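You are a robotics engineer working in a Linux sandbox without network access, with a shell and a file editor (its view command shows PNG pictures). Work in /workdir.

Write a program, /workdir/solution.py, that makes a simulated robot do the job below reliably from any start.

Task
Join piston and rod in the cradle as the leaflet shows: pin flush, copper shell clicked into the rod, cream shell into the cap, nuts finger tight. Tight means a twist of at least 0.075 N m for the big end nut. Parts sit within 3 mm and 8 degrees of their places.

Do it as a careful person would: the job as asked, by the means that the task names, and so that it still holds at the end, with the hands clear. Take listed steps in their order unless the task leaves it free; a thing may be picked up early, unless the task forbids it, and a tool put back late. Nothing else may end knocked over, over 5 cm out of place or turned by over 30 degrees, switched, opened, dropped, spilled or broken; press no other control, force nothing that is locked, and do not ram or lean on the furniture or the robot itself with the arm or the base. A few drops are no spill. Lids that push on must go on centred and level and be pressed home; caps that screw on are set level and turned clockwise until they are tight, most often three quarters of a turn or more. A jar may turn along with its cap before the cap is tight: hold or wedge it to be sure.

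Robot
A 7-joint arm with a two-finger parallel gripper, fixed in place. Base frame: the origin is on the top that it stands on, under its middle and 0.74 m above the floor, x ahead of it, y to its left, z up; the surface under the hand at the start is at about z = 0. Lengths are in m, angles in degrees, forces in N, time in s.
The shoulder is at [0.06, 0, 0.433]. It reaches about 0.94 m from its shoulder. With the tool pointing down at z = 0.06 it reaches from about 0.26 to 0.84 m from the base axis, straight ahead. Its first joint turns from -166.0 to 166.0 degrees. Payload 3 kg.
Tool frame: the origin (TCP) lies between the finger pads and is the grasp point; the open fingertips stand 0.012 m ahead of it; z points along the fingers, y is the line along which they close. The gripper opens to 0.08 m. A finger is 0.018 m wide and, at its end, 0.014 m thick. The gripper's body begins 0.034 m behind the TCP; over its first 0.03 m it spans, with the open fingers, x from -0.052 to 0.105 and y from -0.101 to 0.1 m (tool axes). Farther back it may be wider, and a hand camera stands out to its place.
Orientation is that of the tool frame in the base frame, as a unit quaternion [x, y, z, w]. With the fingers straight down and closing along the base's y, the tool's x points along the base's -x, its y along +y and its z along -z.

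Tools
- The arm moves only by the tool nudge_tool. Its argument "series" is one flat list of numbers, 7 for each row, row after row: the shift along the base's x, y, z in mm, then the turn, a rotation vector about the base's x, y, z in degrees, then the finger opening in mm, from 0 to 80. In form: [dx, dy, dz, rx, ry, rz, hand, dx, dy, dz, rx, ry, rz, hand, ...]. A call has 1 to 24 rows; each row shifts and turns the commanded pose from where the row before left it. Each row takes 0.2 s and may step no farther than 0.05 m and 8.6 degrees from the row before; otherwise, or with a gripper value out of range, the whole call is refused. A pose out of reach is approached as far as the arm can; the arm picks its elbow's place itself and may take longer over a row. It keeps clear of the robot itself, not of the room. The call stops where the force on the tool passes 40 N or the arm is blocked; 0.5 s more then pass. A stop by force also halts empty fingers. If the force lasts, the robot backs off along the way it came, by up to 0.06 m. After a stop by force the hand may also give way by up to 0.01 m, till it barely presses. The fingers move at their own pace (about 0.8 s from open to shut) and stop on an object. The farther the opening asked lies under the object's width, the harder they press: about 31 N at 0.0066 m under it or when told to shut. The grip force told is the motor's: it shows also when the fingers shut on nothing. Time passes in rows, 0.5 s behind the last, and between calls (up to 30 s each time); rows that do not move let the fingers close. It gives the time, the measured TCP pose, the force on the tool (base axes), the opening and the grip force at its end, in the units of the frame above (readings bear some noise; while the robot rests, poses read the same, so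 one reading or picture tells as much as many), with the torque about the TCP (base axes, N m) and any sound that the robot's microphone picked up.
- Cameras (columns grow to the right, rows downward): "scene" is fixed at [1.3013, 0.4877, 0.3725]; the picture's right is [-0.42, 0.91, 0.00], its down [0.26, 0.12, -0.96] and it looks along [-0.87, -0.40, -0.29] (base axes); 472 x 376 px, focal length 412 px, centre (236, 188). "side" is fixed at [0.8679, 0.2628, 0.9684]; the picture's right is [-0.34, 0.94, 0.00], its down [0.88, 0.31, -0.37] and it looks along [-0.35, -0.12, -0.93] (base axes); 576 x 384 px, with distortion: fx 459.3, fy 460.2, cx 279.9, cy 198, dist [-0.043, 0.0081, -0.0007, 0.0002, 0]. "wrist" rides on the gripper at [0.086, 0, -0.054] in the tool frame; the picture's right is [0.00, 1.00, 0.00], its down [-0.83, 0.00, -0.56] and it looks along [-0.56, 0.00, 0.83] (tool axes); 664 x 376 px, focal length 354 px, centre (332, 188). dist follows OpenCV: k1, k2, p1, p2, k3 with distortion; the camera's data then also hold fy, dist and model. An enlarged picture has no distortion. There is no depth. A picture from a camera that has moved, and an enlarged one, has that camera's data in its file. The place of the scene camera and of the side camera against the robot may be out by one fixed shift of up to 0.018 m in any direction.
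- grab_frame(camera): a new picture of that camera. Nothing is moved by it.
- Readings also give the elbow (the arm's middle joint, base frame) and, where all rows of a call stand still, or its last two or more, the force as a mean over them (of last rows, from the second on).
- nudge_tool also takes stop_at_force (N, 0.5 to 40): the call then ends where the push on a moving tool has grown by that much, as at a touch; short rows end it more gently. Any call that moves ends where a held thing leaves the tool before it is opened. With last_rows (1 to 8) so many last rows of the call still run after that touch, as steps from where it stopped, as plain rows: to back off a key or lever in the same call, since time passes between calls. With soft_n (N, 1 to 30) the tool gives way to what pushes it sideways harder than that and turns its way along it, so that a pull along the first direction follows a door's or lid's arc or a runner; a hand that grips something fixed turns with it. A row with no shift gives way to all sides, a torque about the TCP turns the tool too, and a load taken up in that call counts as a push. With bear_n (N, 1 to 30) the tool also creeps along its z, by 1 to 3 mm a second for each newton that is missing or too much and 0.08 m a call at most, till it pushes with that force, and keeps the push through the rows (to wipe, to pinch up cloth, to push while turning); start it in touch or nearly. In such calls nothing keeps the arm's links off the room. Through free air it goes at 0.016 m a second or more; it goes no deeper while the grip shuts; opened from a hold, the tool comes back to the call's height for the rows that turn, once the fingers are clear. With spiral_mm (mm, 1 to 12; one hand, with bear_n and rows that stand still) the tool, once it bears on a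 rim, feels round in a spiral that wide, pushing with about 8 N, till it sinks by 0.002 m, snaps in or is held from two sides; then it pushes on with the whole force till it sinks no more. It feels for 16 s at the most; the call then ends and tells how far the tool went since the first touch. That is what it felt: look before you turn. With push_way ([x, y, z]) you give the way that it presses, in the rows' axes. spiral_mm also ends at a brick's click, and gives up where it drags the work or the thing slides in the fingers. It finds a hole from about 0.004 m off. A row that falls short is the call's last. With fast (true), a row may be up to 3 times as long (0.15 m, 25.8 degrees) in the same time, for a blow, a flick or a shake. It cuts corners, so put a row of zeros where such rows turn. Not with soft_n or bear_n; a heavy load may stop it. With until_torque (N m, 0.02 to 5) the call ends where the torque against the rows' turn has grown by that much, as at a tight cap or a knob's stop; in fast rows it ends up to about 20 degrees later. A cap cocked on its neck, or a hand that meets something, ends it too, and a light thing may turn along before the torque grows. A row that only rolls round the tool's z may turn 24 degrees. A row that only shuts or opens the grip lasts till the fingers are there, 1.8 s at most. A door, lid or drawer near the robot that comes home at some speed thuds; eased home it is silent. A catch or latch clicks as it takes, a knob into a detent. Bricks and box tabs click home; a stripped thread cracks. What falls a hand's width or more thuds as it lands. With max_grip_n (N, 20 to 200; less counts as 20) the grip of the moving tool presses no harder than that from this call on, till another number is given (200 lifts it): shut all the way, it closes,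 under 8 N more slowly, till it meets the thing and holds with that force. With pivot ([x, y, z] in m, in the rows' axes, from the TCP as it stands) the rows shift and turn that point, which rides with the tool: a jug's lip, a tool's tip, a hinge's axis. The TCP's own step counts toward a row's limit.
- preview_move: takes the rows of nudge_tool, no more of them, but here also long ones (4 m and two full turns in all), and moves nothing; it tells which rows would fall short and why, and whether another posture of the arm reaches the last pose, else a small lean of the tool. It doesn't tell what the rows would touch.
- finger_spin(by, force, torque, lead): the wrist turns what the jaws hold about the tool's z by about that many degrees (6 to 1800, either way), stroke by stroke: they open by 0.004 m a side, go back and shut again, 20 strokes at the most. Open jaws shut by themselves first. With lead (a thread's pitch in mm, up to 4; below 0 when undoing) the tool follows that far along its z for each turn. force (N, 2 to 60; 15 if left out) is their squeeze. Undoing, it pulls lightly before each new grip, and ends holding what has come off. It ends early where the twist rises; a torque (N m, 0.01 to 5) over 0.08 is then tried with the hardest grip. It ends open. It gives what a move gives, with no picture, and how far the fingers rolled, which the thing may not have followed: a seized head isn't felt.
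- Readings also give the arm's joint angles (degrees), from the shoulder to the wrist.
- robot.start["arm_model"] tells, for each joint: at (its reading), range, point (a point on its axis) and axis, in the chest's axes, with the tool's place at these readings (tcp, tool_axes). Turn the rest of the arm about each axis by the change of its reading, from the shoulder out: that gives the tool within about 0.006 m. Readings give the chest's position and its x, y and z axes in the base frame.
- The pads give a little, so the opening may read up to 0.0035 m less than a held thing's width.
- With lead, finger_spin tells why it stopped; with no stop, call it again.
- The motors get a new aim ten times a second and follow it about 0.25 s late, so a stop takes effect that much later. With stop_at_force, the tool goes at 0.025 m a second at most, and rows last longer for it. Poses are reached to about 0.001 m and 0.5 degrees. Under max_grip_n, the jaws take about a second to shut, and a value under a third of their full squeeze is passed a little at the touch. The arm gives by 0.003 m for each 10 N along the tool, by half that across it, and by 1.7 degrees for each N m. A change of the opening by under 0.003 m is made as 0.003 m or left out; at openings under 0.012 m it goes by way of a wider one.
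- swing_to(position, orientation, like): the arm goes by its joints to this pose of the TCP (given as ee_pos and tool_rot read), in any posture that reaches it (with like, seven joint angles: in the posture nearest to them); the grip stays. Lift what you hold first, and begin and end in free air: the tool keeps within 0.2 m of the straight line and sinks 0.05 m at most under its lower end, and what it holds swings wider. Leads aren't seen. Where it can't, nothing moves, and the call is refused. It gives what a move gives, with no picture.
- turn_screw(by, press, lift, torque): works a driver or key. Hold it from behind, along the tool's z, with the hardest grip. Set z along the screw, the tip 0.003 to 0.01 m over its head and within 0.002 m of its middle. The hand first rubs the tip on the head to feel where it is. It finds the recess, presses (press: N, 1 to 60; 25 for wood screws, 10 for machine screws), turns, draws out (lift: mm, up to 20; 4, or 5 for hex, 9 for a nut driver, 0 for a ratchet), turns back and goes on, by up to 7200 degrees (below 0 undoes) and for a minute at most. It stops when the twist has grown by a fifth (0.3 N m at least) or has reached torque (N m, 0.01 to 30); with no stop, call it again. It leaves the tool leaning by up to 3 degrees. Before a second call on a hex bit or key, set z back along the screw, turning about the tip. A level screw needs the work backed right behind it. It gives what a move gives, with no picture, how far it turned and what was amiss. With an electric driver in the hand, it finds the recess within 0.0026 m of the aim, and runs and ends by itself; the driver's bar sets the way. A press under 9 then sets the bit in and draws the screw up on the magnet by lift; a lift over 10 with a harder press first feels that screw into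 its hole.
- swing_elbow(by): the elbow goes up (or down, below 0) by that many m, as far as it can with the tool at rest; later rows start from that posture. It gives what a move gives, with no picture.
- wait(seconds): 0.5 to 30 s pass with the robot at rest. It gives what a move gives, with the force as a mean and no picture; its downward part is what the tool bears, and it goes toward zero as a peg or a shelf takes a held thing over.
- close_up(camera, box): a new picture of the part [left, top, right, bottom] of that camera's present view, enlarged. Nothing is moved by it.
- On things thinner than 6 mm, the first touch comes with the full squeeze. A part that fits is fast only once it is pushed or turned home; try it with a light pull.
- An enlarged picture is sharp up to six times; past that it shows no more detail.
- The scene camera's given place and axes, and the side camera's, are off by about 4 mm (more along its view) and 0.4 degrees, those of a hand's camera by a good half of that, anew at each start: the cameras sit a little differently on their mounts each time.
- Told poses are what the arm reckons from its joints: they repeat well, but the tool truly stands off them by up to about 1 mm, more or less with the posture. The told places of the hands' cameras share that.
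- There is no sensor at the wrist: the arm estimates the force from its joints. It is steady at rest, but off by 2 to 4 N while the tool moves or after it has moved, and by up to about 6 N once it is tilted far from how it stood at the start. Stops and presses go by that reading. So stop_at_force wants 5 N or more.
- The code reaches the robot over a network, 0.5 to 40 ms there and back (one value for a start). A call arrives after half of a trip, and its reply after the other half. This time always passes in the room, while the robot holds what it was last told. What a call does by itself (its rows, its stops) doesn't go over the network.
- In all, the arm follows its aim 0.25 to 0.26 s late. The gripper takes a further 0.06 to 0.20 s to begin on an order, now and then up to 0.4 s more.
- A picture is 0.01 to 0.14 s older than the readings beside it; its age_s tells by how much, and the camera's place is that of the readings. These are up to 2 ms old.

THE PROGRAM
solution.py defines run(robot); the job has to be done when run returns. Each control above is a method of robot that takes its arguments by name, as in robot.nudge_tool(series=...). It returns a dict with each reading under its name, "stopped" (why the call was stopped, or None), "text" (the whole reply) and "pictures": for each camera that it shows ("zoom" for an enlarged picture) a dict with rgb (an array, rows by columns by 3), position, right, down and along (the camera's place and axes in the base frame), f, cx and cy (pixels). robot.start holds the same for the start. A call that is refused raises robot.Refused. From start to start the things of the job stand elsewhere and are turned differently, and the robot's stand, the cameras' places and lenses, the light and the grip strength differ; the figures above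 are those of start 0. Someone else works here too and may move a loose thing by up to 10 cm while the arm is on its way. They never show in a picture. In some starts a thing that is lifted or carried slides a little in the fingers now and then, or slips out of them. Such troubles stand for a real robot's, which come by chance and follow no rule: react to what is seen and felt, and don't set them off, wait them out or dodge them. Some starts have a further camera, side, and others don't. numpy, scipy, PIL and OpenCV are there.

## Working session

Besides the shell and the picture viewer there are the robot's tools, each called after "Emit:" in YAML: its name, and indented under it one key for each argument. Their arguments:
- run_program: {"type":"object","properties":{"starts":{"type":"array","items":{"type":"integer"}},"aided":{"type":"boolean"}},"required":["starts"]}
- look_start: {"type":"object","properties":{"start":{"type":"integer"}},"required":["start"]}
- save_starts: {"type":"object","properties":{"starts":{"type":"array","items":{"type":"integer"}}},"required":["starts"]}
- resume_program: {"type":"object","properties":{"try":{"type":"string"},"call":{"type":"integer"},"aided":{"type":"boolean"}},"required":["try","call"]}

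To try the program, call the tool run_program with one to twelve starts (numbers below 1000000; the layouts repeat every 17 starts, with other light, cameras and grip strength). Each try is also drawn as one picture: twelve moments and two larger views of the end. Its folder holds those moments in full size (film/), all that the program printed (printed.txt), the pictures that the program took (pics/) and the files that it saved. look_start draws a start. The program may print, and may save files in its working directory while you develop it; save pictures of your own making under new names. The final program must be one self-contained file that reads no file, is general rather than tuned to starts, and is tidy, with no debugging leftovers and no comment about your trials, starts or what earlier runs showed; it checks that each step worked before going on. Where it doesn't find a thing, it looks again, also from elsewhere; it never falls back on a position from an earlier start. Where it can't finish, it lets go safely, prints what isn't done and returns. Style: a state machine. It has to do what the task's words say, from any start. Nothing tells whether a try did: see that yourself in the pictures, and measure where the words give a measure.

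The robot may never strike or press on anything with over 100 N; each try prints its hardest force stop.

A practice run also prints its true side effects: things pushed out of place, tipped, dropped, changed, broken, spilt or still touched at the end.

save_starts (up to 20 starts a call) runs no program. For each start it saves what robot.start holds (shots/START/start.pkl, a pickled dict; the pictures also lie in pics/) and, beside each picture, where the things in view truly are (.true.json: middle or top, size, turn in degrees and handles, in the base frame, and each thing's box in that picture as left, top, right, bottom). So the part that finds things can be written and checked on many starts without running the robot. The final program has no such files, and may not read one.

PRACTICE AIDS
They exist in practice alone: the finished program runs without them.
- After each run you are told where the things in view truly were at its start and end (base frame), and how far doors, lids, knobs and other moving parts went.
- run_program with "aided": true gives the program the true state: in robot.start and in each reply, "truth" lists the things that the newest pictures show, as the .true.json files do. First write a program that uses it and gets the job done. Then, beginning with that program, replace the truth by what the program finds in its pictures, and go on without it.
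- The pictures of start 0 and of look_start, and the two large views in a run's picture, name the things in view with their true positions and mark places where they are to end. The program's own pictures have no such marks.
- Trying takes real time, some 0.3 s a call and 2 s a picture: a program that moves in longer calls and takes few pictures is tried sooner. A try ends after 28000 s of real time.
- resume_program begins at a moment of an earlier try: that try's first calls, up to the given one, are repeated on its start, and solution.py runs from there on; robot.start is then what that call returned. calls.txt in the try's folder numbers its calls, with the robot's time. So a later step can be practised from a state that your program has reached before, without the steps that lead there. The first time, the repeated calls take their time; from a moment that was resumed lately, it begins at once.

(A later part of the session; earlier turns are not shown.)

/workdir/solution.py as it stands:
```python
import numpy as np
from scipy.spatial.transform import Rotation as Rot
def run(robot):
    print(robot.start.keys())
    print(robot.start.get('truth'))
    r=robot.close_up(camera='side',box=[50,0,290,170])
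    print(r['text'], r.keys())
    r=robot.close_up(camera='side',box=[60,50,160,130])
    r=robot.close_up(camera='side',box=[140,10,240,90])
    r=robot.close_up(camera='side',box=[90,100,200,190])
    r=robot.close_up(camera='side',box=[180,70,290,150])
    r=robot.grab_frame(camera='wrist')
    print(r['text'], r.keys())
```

Emit:
run_program:
  starts: [13]
  aided: true

```text
start 13: the program ran to its end; ended at 0 s after 6 calls; force stops 0; side effects: none; picture: runs/002_start13/film.png
truly, at the start (base frame, m): slipper piston middle [0.34, 0.23, 0.036], turned 90.0 degrees; forged rod middle [0.445, 0.241, 0.022], turned -12.0 degrees; bright piston pin middle [0.335, 0.67, 0.02], turned 3.0 degrees; big end cap middle [0.508, 0.571, 0.027], turned 15.0 degrees; copper rod shell middle [0.36, 0.33, 0.023], turned -92.0 degrees; cream cap shell middle [0.391, 0.575, 0.023], turned -4.0 degrees; big end nut middle [0.466, 0.361, 0.019], turned -14.0 degrees; big end nut middle [0.534, 0.47, 0.007], turned 176.0 degrees
truly, at the end (base frame, m): slipper piston middle [0.34, 0.23, 0.036], turned 90.0 degrees; forged rod middle [0.445, 0.241, 0.022], turned -12.0 degrees; bright piston pin middle [0.335, 0.67, 0.02], turned 3.0 degrees; big end cap middle [0.508, 0.571, 0.027], turned 15.0 degrees; copper rod shell middle [0.36, 0.33, 0.023], turned -92.0 degrees; cream cap shell middle [0.391, 0.575, 0.023], turned -4.0 degrees; big end nut middle [0.466, 0.361, 0.019], turned -14.0 degrees; big end nut middle [0.534, 0.47, 0.007], turned 176.0 degrees
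dict_keys(['stopped', 'text', 'clock', 'ee_pos', 'tool_rot', 'force', 'wrist_torque', 'opening', 'grasp_force', 'joint angles', 'elbow', 'chest position', 'chest axes', 'truth', 'pictures', 'arm_model'])
[{'name': 'slipper piston', 'centre': [0.34, 0.23, 0.036], 'size': [0.062, 0.062, 0.047], 'yaw': 90.0, 'tilt': 0, 'foot_top_z': [0.012, 0.059]}, {'name': 'forged rod', 'centre': [0.445, 0.241, 0.022], 'size': [0.02, 0.074, 0.147], 'yaw': -12.0, 'tilt': 90, 'foot_top_z': [0.012, 0.032]}, {'name': 'bright piston pin', 'centre': [0.335, 0.67, 0.02], 'size': [0.016, 0.016, 0.054], 'yaw': 3.0, 'tilt': 90, 'foot_top_z': [0.012, 0.028]}, {'name': 'big end cap', 'centre': [0.508, 0.571, 0.027], 'size': [0.02, 0.075, 0.03], 'yaw': 15.0, 'tilt': 0, 'foot_top_z': [0.012, 0.042]}, {'name': 'copper rod shell', 'centre': [0.36, 0.33, 0.023], 'size': [0.02, 0.044, 0.021], 'yaw': -92.0, 'tilt': 0, 'foot_top_z': [0.012, 0.033]}, {'name': 'cream cap shell', 'centre': [0.391, 0.575, 0.023], 'size': [0.02, 0.044, 0.021], 'yaw': -4.0, 'tilt': 0, 'foot_top_z': [0.012, 0.033]}, {'name': 'big end nut', 'centre': [0.466, 0.361, 0.019], 'size': [0.013, 0.015, 0.013], 'yaw': -14.0, 'tilt': 0, 'foot_top_z': [0.012, 0.025]}, {'name': 'big end nut', 'centre': [0.534, 0.47, 0.007], 'size': [0.013, 0.015, 0.013], 'yaw': 176.0, 'tilt': 0, 'foot_top_z': [0.0, 0.013]}]
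2.22 times; it has an f, cx and cy of its own dict_keys(['stopped', 'text', '2.22 times; it has an f, cx and cy of its own', 'truth', 'pictures'])
taken dict_keys(['stopped', 'text', 'taken', 'truth', 'pictures'])
```

```bash
cd /workdir; ls -R runs; cat runs/002_start13/calls.txt; python3 -c "
from PIL import Image
import glob
fs=sorted(glob.glob('runs/002_start13/pics/*zoom*.png'))
ims=[Image.open(f) for f in fs]
print([i.size for i in ims])
o=Image.new('RGB',(1800,800))
for k,im in enumerate(ims): o.paste(im,((k%3)*600,(k//3)*400))
o.save('/tmp/a.png')
"
```

```text
runs:
002_start13

runs/002_start13:
calls.txt
film
film.png
pics
printed.txt
solution.py

runs/002_start13/film:
00_0s.png
01_0s.png
02_0s.png
03_0s.png
04_0s.png
05_0s.png
06_0s.png
07_0s.png
08_0s.png
09_0s.png
10_0s.png
11_0s.png

runs/002_start13/pics:
000_scene.json
000_scene.png
000_side.json
000_side.png
000_wrist.json
000_wrist.png
001_zoom.json
001_zoom.png
002_zoom.json
002_zoom.png
003_zoom.json
003_zoom.png
004_zoom.json
004_zoom.png
005_zoom.json
005_zoom.png
006_wrist.json
006_wrist.png
1 0.0 s close_up
2 0.1 s close_up
3 0.1 s close_up
4 0.1 s close_up
5 0.1 s close_up
6 0.2 s grab_frame
[(576, 384), (576, 384), (576, 384), (576, 384), (576, 384)]
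```

View /tmp/a.png

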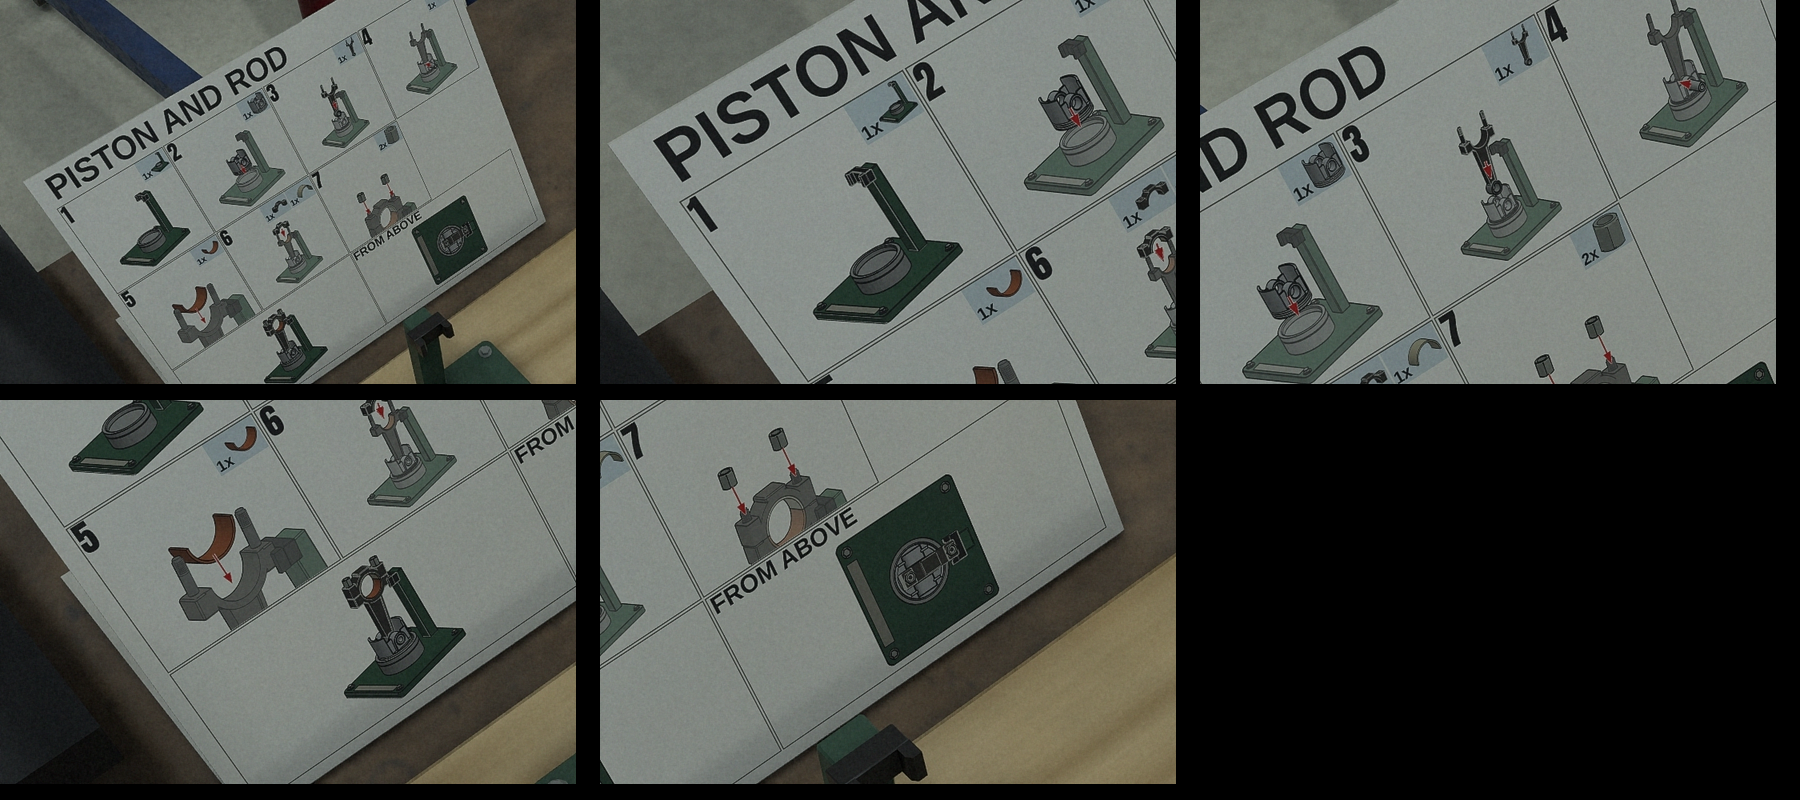

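```bash
cd /workdir; mkdir -p dev; cat > dev/mo.py <<'E'
import numpy as np
from scipy.spatial.transform import Rotation as Rot
def unit(v):
    v=np.asarray(v,float); return v/np.linalg.norm(v)
def Rz(a): return Rot.from_euler('z',a,degrees=True).as_matrix()
def Rv(v): return Rot.from_rotvec(v,degrees=True).as_matrix()
DOWN=np.diag([-1.,1,-1])
CAM_P=np.array([0.086,0,-0.054])
CAM_R=np.array([[0,1,0],[-0.8273,0,-0.5617],[-0.5617,0,0.8273]]).T
class Arm:
    def __init__(s,robot):
        s.r=robot; s.take(robot.start); s.sync(); s.g=s.last['opening']*1000
    def take(s,r):
        s.last=r; s.p=np.array(r['ee_pos']); s.R=Rot.from_quat(r['tool_rot']).as_matrix(); return r
    def sync(s): s.cp=s.p.copy(); s.cR=s.R.copy()
    def move(s,p=None,R=None,g=None,step=0.04,dstep=8,**kw):
        p=s.p if p is None else np.asarray(p,float); R=s.R if R is None else R
        if g is not None: s.g=g
        d=p-s.p; w=Rot.from_matrix(R@s.R.T).as_rotvec(degrees=True)
        n=max(1,int(np.ceil(max(np.linalg.norm(d)/step,np.linalg.norm(w)/dstep))))
        row=[*(d*1000/n),*(w/n),s.g]
        while n>0:
            k=min(n,24); n-=k
            r=s.take(s.r.nudge_tool(series=[float(x) for x in row]*k,**kw))
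            if r['stopped']: print('STOP',r['stopped']); break
        return r
    def swing(s,p,R,**kw):
        return s.take(s.r.swing_to(position=[float(x) for x in p],orientation=Rot.from_matrix(R).as_quat().tolist(),**kw))
    def campose(s,target,dist,az,el):
        # camera looks at target, along heading az, el degrees below level
        a=np.array([np.cos(np.radians(az))*np.cos(np.radians(el)),np.sin(np.radians(az))*np.cos(np.radians(el)),-np.sin(np.radians(el))])
        right=np.array([-np.sin(np.radians(az)),np.cos(np.radians(az)),0])
        down=np.cross(a,right)
        R=np.c_[right,down,a]@CAM_R.T
        R=Rot.from_matrix(R).as_matrix()
        return np.asarray(target)-a*dist-R@CAM_P,R
E
cat > dev/e1.py <<'E'
def run(robot):
    A=Arm(robot)
    r=A.move(A.p+[0,0,0.02]); print(r['text']); print(r.keys(), r['pictures'].keys())
    r=robot.preview_move(series=[0,0,10,0,0,0,80]); print(r['text'], r.keys())
    r=robot.preview_move(series=[900,0,10,0,0,0,80]); print(r['text'], r.keys())
    r=robot.close_up(camera='wrist',box=[100,100,266,194]); print(r['text'], {k:v for k,v in r['pictures']['zoom'].items() if k!='rgb'})
    T={t['name']:t for t in robot.start['truth']}
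    for name in ['slipper piston','forged rod','bright piston pin','big end cap','copper rod shell','cream cap shell','big end nut']:
        c=np.array(T[name]['centre'])
        A.move([c[0],c[1],0.25],DOWN)
        A.move([c[0]+0.0,c[1],0.10 if 'rod' not in name else 0.12],DOWN)
        r=robot.grab_frame(camera='wrist')
        A.move([c[0],c[1],0.25],DOWN)
E
cat dev/mo.py dev/e1.py > solution.py
```

```text
(no output)
```

Emit:
look_start:
  start: 5

```text
clock: 0.0
ee_pos: [0.4831, 0.0461, 0.3383]
tool_rot: [0.001, 1.0, 0.0, 0.0]
force: [0.0, 0.0, 0.0]
wrist_torque: [0.0, 0.0, 0.0]
opening: 0.0802
grasp_force: 0.2
joint angles: [4.1, -13.2, 2.1, 148.4, 0.7, 44.7, 5.8]
elbow: [0.068, 0.0042, 0.76]
chest position: [-0.0001, 0.0001, 0.433]
chest axes: [[1.0, -0.0002, 0.0], [0.0002, 1.0, 0.0], [0.0, 0.0, 1.0]]
pictures: runs/003_start5/pics/000_scene.png, runs/003_start5/pics/000_wrist.png, runs/003_start5/pics/000_side.png
```

Emit:
run_program:
  starts: [13]
  aided: true

```text
start 13: the program crashed; ended at 0 s after 1 calls; force stops 0; side effects: none; picture: runs/004_start13/film.png
truly, at the start (base frame, m): slipper piston middle [0.34, 0.23, 0.036], turned 90.0 degrees; forged rod middle [0.445, 0.241, 0.022], turned -12.0 degrees; bright piston pin middle [0.335, 0.67, 0.02], turned 3.0 degrees; big end cap middle [0.508, 0.571, 0.027], turned 15.0 degrees; copper rod shell middle [0.36, 0.33, 0.023], turned -92.0 degrees; cream cap shell middle [0.391, 0.575, 0.023], turned -4.0 degrees; big end nut middle [0.466, 0.361, 0.019], turned -14.0 degrees; big end nut middle [0.534, 0.47, 0.007], turned 176.0 degrees
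truly, at the end (base frame, m): slipper piston middle [0.34, 0.23, 0.036], turned 90.0 degrees; forged rod middle [0.445, 0.241, 0.022], turned -12.0 degrees; bright piston pin middle [0.335, 0.67, 0.02], turned 3.0 degrees; big end cap middle [0.508, 0.571, 0.027], turned 15.0 degrees; copper rod shell middle [0.36, 0.33, 0.023], turned -92.0 degrees; cream cap shell middle [0.391, 0.575, 0.023], turned -4.0 degrees; big end nut middle [0.466, 0.361, 0.019], turned -14.0 degrees; big end nut middle [0.534, 0.47, 0.007], turned 176.0 degrees
Traceback (most recent call last):
  File "solution.py", line 39, in run
    r=A.move(A.p+[0,0,0.02]); print(r['text']); print(r.keys(), r['pictures'].keys())
  File "solution.py", line 24, in move
    r=s.take(s.r.nudge_tool(series=[float(x) for x in row]*k,**kw))
             ~~~~~~~~~~~~~~^^^^^^^^^^^^^^^^^^^^^^^^^^^^^^^^^^^^^^^
Refused: 80.10000000000001 is not a number from 0 to 80
```

```bash
cd /workdir; sed -i "s/s.g=s.last\['opening'\]\*1000/s.g=80/" dev/mo.py; cat dev/mo.py dev/e1.py > solution.py
```

```text
(no output)
```

Emit:
run_program:
  starts: [13]
  aided: true

```text
start 13: the program ran to its end; ended at 35 s after 32 calls; force stops 0; side effects: none; picture: runs/005_start13/film.png
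truly, at the start (base frame, m): slipper piston middle [0.34, 0.23, 0.036], turned 90.0 degrees; forged rod middle [0.445, 0.241, 0.022], turned -12.0 degrees; bright piston pin middle [0.335, 0.67, 0.02], turned 3.0 degrees; big end cap middle [0.508, 0.571, 0.027], turned 15.0 degrees; copper rod shell middle [0.36, 0.33, 0.023], turned -92.0 degrees; cream cap shell middle [0.391, 0.575, 0.023], turned -4.0 degrees; big end nut middle [0.466, 0.361, 0.019], turned -14.0 degrees; big end nut middle [0.534, 0.47, 0.007], turned 176.0 degrees
truly, at the end (base frame, m): slipper piston middle [0.297, 0.271, 0.036], turned 92.0 degrees; forged rod middle [0.445, 0.241, 0.022], turned -12.0 degrees; bright piston pin middle [0.335, 0.67, 0.02], turned 1.0 degrees; big end cap middle [0.508, 0.571, 0.027], turned 15.0 degrees; copper rod shell middle [0.36, 0.33, 0.023], turned -92.0 degrees; cream cap shell middle [0.391, 0.575, 0.023], turned -4.0 degrees; big end nut middle [0.466, 0.361, 0.019], turned -14.0 degrees; big end nut middle [0.534, 0.47, 0.007], turned 176.0 degrees; piston cradle middle [0.345, 0.44, 0.089], turned 90.0 degrees; piston job board middle [0.365, 0.44, 0.012], turned 90.0 degrees
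clock: 0.8
ee_pos: [0.4818, 0.0562, 0.3912]
tool_rot: [0.0, 1.0, 0.0, 0.0]
force: [0.9, 1.5, -1.8]
wrist_torque: [-0.03, 0.07, 0.02]
opening: 0.0801
grasp_force: 0.0
joint angles: [5.7, -18.3, 1.8, 144.6, 0.7, 53.7, 7.0]
elbow: [0.0392, 0.0, 0.7588]
joints allow a turn about the tool's z of: [120.0, -260.0]
chest position: [-0.0001, 0.0002, 0.4331]
chest axes: [[1.0, 0.0, 0.0], [0.0, 1.0, 0.0], [0.0, 0.0, 1.0]]
dict_keys(['stopped', 'text', 'clock', 'ee_pos', 'tool_rot', 'force', 'wrist_torque', 'opening', 'grasp_force', 'joint angles', 'elbow', "joints allow a turn about the tool's z of", 'chest position', 'chest axes', 'truth', 'pictures']) dict_keys([])
every row is in reach dict_keys(['stopped', 'text', 'every row is in reach', 'truth', 'pictures'])
would fall short: row 1 (row 1: the arm is stretched; short by 0.537 m and 0.0 degrees; no clear posture reaches the last pose from here) dict_keys(['stopped', 'text', 'would fall short', 'truth', 'pictures'])
4.00 times; it has an f, cx and cy of its own {'position': array([0.3965, 0.0558, 0.4462]), 'right': array([-1.2e-03,  1.0e+00,  7.0e-04]), 'down': array([8.252e-01, 6.000e-04, 5.649e-01]), 'along': array([ 0.5649,  0.0014, -0.8252]), 'f': 1417.3, 'cx': 928.0, 'cy': 352.0, 'age_s': 0.026}
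```

```bash
cd /workdir; cat > dev/mont.py <<'E'
import sys,glob
from PIL import Image, ImageDraw
def mont(fs,out='/tmp/a.png',cols=3,scale=1):
    ims=[Image.open(f).convert('RGB') for f in fs]
    ims=[i.resize((int(i.width*scale),int(i.height*scale)),Image.LANCZOS) for i in ims]
    W=max(i.width for i in ims);H=max(i.height for i in ims)
    o=Image.new('RGB',(W*cols,H*((len(ims)+cols-1)//cols)))
    for k,im in enumerate(ims):
        ImageDraw.Draw(im).text((3,3),fs[k].split('/')[-1],fill=(255,255,0))
        o.paste(im,((k%cols)*W,(k//cols)*H))
    o.save(out)
if __name__=='__main__':
    mont(sys.argv[4:],sys.argv[1],int(sys.argv[2]),float(sys.argv[3]))
E
ls runs/005_start13/pics; python3 dev/mont.py /tmp/a.png 3 1 runs/005_start13/pics/0*[1-9]_*.png
```

```text
000_scene.json
000_scene.png
000_side.json
000_side.png
000_wrist.json
000_wrist.png
004_zoom.json
004_zoom.png
007_wrist.json
007_wrist.png
012_wrist.json
012_wrist.png
017_wrist.json
017_wrist.png
022_wrist.json
022_wrist.png
027_wrist.json
027_wrist.png
032_wrist.json
032_wrist.png
036_wrist.json
036_wrist.png
```

View /tmp/a.png

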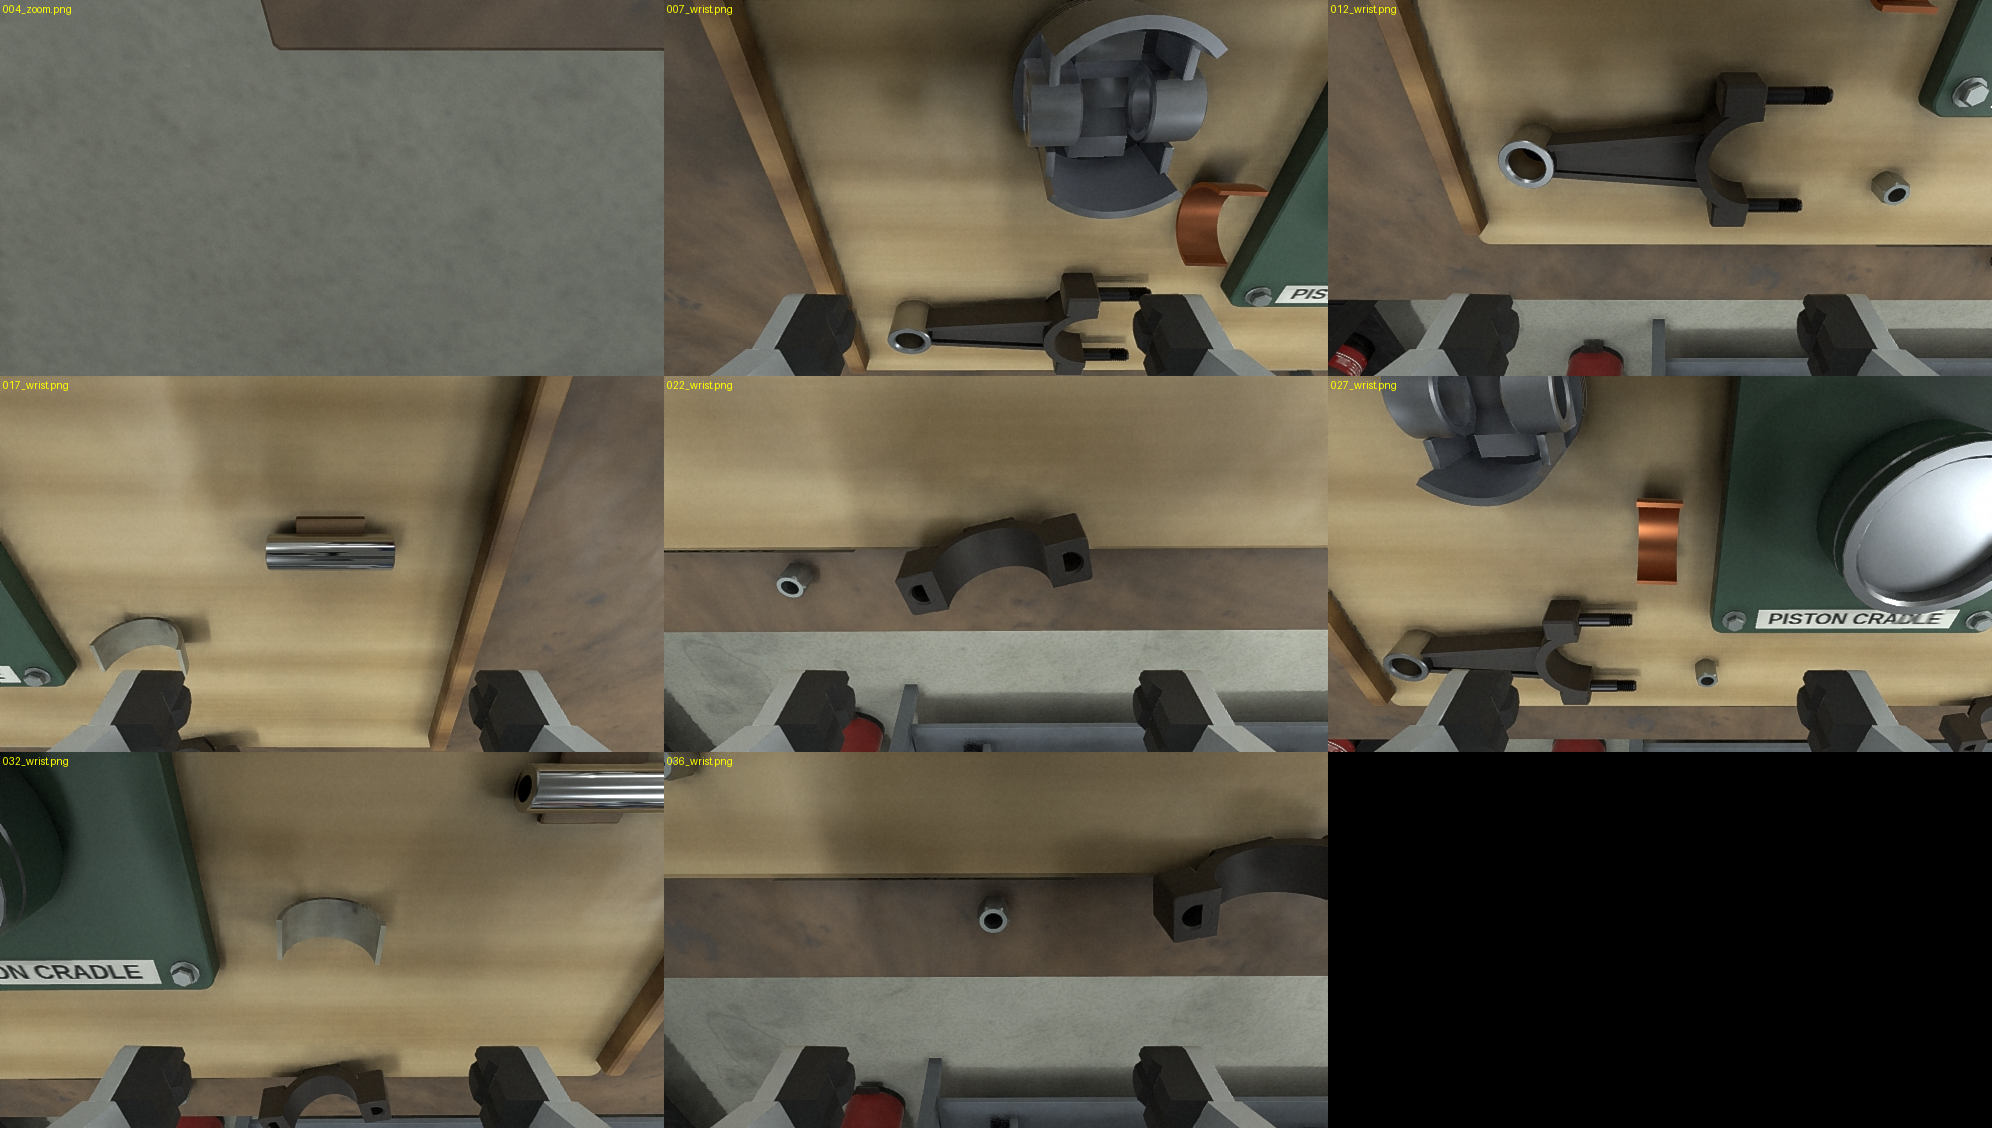

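View /workdir/runs/005_start13/film.png

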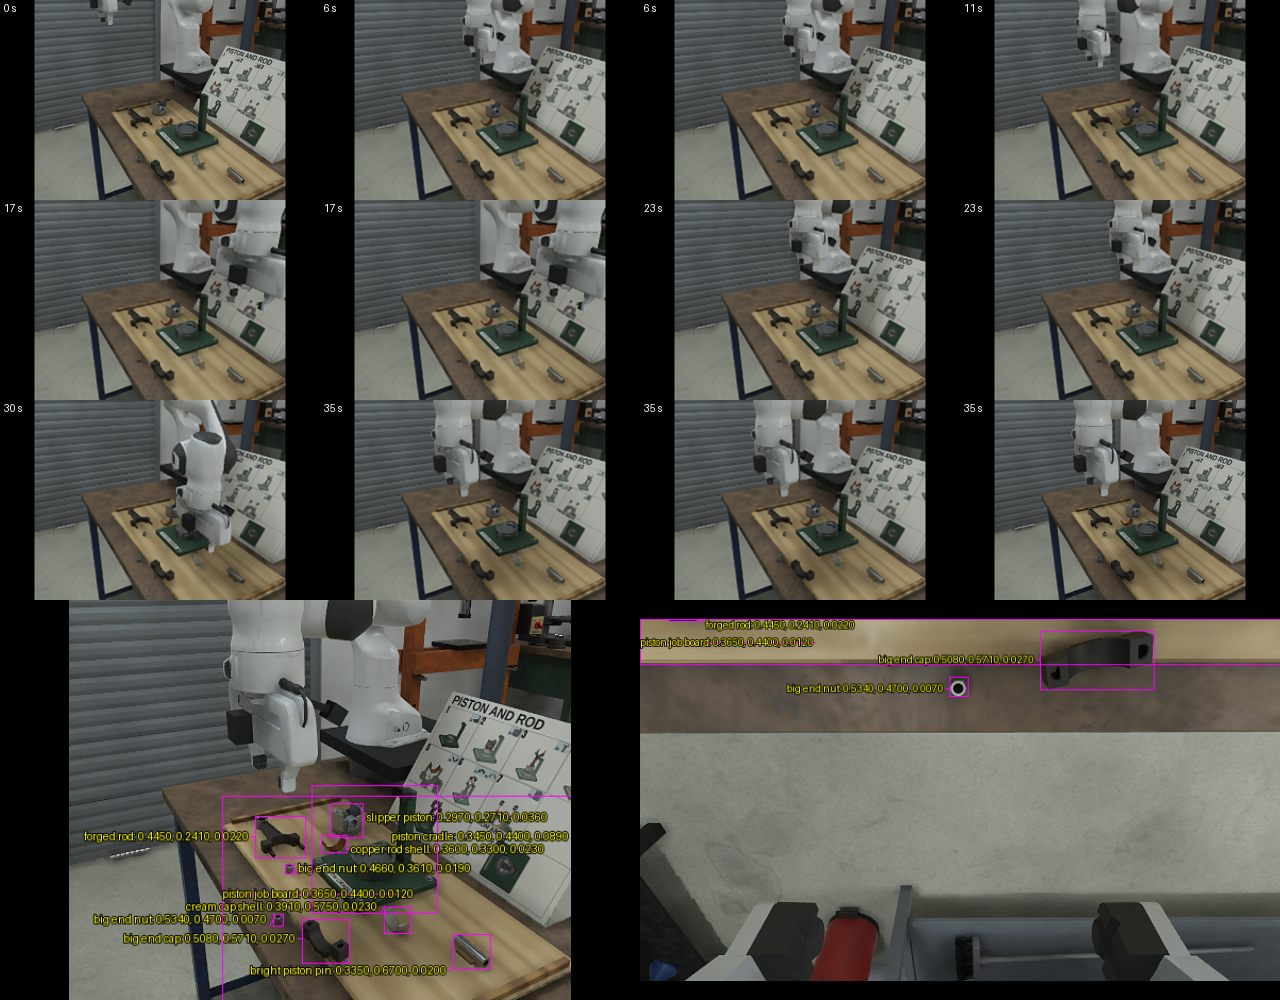

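```bash
cd /workdir; cat >> dev/mo.py <<'E'
def project(pic,X):
    d=np.atleast_2d(X)-pic['position']
    z=d@pic['along']
    return np.c_[pic['cx']+pic['f']*(d@pic['right'])/z,pic['cy']+pic['f']*(d@pic['down'])/z]
def zoom(robot,z,c=(332,188)):
    w,h=332/z,188/z
    cx=min(max(c[0],w),664-w); cy=min(max(c[1],h),376-h)
    return robot.close_up(camera='wrist',box=[int(cx-w),int(cy-h),int(cx+w),int(cy+h)])
E
cat > dev/e2.py <<'E'
def run(robot):
    A=Arm(robot)
    T={t['name']:t for t in robot.start['truth']}
    C=np.array([0.414,0.279,0]); yaw=45
    def view(name,c,dist,az,el,z):
        p,R=A.campose(c,dist,az+yaw,el)
        A.move([A.p[0],A.p[1],0.33])
        try: A.swing([p[0],p[1],0.33],R)
        except robot.Refused as e: print('refused',name,e); return
        A.move(p,R)
        robot.wait(seconds=0.5)
        r=zoom(robot,z)
        print(name,az,el,np.round(A.p-p,4),A.last['joint angles'])
        return r
    # fingers
    zoom(robot,5,(170,320)); zoom(robot,5,(494,320))
    A.move(g=0); robot.wait(seconds=1); zoom(robot,3,(332,320)); A.move(g=80)
    view('cradle',C+[0,0,0.03],0.33,0,90,1.7)
    view('cradle',C+Rz(yaw)@[0,0.04,0.16],0.17,0,90,3)
    view('cradle',C+[0,0,0.09],0.33,0,20,1.7)
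    view('cradle',C+Rz(yaw)@[0,0.04,0.16],0.17,0,10,3)
    view('cradle',C+Rz(yaw)@[0,0.04,0.16],0.17,90,40,3)
    view('cradle',C+[0,0,0.04],0.22,90,45,2)
    for name,z,views in [('slipper piston',2.3,[(0,90),(0,40),(90,30)]),('forged rod',1.8,[(90,90),(90,35)]),('cream cap shell',4,[(0,90),(13,30)]),('copper rod shell',4,[(0,90),(72,25)]),('bright piston pin',4,[(90,90),(50,30)])]:
        for az,el in views:
            view(name,np.array(T[name]['centre']),0.19,az,el,z)
    view('nut',np.array([0.57,0.155,0.007]),0.17,0,90,6)
    view('nut',np.array([0.57,0.155,0.007]),0.17,30,35,6)
    view('cap',np.array([0.445,0.419,0.027]),0.25,90,90,4)
    view('cap',np.array([0.445,0.419,0.027]),0.22,80,40,4)
E
cat dev/mo.py dev/e2.py > solution.py
```

```text
(no output)
```

Emit:
run_program:
  starts: [4]
  aided: true

```text
start 4: the program ran to its end; ended at 138 s after 105 calls; force stops 0; side effects: none; picture: runs/006_start4/film.png
truly, at the start (base frame, m): slipper piston middle [0.262, 0.134, 0.036], turned 45.0 degrees; forged rod middle [0.344, 0.068, 0.022], turned -52.0 degrees; bright piston pin middle [0.569, 0.449, 0.02], turned -42.0 degrees; big end cap middle [0.445, 0.419, 0.027], turned -160.0 degrees; copper rod shell middle [0.591, 0.276, 0.023], turned -63.0 degrees; cream cap shell middle [0.465, 0.108, 0.023], turned 58.0 degrees; big end nut middle [0.57, 0.155, 0.007], turned 156.0 degrees; big end nut middle [0.515, 0.418, 0.019], turned -18.0 degrees; piston cradle middle [0.414, 0.279, 0.089], turned 45.0 degrees; piston job board middle [0.428, 0.265, 0.012], turned 45.0 degrees
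truly, at the end (base frame, m): slipper piston middle [0.262, 0.134, 0.036], turned 45.0 degrees; forged rod middle [0.344, 0.068, 0.022], turned -52.0 degrees; bright piston pin middle [0.569, 0.449, 0.02], turned -42.0 degrees; big end cap middle [0.445, 0.419, 0.027], turned -160.0 degrees; copper rod shell middle [0.591, 0.276, 0.023], turned -63.0 degrees; cream cap shell middle [0.465, 0.108, 0.023], turned 58.0 degrees; big end nut middle [0.57, 0.155, 0.007], turned 156.0 degrees; big end nut middle [0.515, 0.418, 0.019], turned -18.0 degrees; piston cradle middle [0.414, 0.279, 0.089], turned 45.0 degrees; piston job board middle [0.428, 0.265, 0.012], turned 45.0 degrees; piston leaflet middle [0.227, 0.453, 0.133], turned 46.0 degrees
cradle 0 90 [ 0.0005 -0.0002 -0.0003] [38.5, 23.0, 1.5, 110.5, -3.5, 80.7, -3.4]
cradle 0 90 [0.0004 0.0001 0.0001] [42.2, 25.6, 1.6, 111.5, -1.4, 77.3, -0.5]
cradle 0 20 [0.0023 0.0004 0.0815] [48.6, -38.5, -17.1, 173.9, 161.6, -9.0, -176.0]
cradle 0 10 [0.0009 0.0002 0.0004] [-37.7, -20.6, 92.0, 161.4, 163.7, 28.8, -144.6]
cradle 90 40 [-0.0009  0.0003 -0.0001] [20.1, 5.2, 15.9, 144.5, 25.0, 35.6, -120.0]
cradle 90 45 [-0.0004  0.0008 -0.0005] [15.9, 19.7, 13.0, 141.4, 15.7, 23.2, -121.4]
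slipper piston 0 90 [-0.0006  0.     -0.0003] [-6.0, 21.8, 38.1, 151.1, -25.7, 49.8, 12.6]
refused slipper piston it found no way there; nothing moved
slipper piston 90 30 [-0.0002 -0.0004 -0.0014] [47.6, 15.9, -28.6, 162.0, 64.6, 34.5, -179.4]
refused forged rod it found no way there; nothing moved
forged rod 90 35 [-0.0002 -0.0002  0.0003] [39.7, 22.8, -31.8, 152.4, 55.8, 34.9, -180.3]
cream cap shell 0 90 [ 0.0006 -0.0008  0.0012] [38.1, 35.3, -16.1, 120.1, -3.8, 57.8, -19.6]
cream cap shell 13 30 [ 0.0003  0.0006 -0.0003] [-23.5, 27.1, 30.6, 145.1, 117.6, 8.8, -172.5]
copper rod shell 0 90 [ 0.0001 -0.0009 -0.0004] [33.3, 63.1, -3.7, 63.6, -4.7, 86.7, -12.9]
copper rod shell 72 25 [-0.0001  0.0001 -0.0006] [-8.9, 48.6, 25.0, 106.0, 17.3, 39.2, -121.8]
bright piston pin 90 90 [-0.0009  0.0002  0.0001] [49.2, 52.8, 3.2, 87.0, -46.6, 55.2, -51.1]
bright piston pin 50 30 [-0.0006  0.0006 -0.0007] [4.9, 50.5, 29.8, 110.6, 6.5, 14.4, -77.8]
nut 0 90 [-0.0005 -0.0003 -0.001 ] [29.6, 53.5, -8.3, 89.5, -6.1, 69.3, -18.5]
nut 30 35 [-0.0002 -0.0005 -0.0005] [2.7, 36.4, 11.8, 128.5, 62.9, 12.9, -124.8]
cap 90 90 [ 0.0004 -0.0007  0.0007] [70.4, 31.9, -12.0, 114.4, -35.6, 49.4, -48.0]
cap 80 40 [0.0001 0.0002 0.0007] [22.4, 32.5, 15.5, 123.7, 17.9, 25.8, -105.4]
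```

```bash
cd /workdir; ls runs/006_start4/pics/*zoom.png | xargs -n1 basename | tr '\n' ' '; F=($(ls runs/006_start4/pics/*zoom.png)); python3 dev/mont.py /tmp/a.png 3 1 ${F[@]:0:12}; python3 dev/mont.py /tmp/b.png 3 1 ${F[@]:12:12}
```

```text
001_zoom.png 002_zoom.png 005_zoom.png 012_zoom.png 018_zoom.png 024_zoom.png 030_zoom.png 036_zoom.png 042_zoom.png 048_zoom.png 056_zoom.png 064_zoom.png 071_zoom.png 077_zoom.png 083_zoom.png 089_zoom.png 095_zoom.png 101_zoom.png 107_zoom.png 113_zoom.png 119_zoom.png 125_zoom.png 
```

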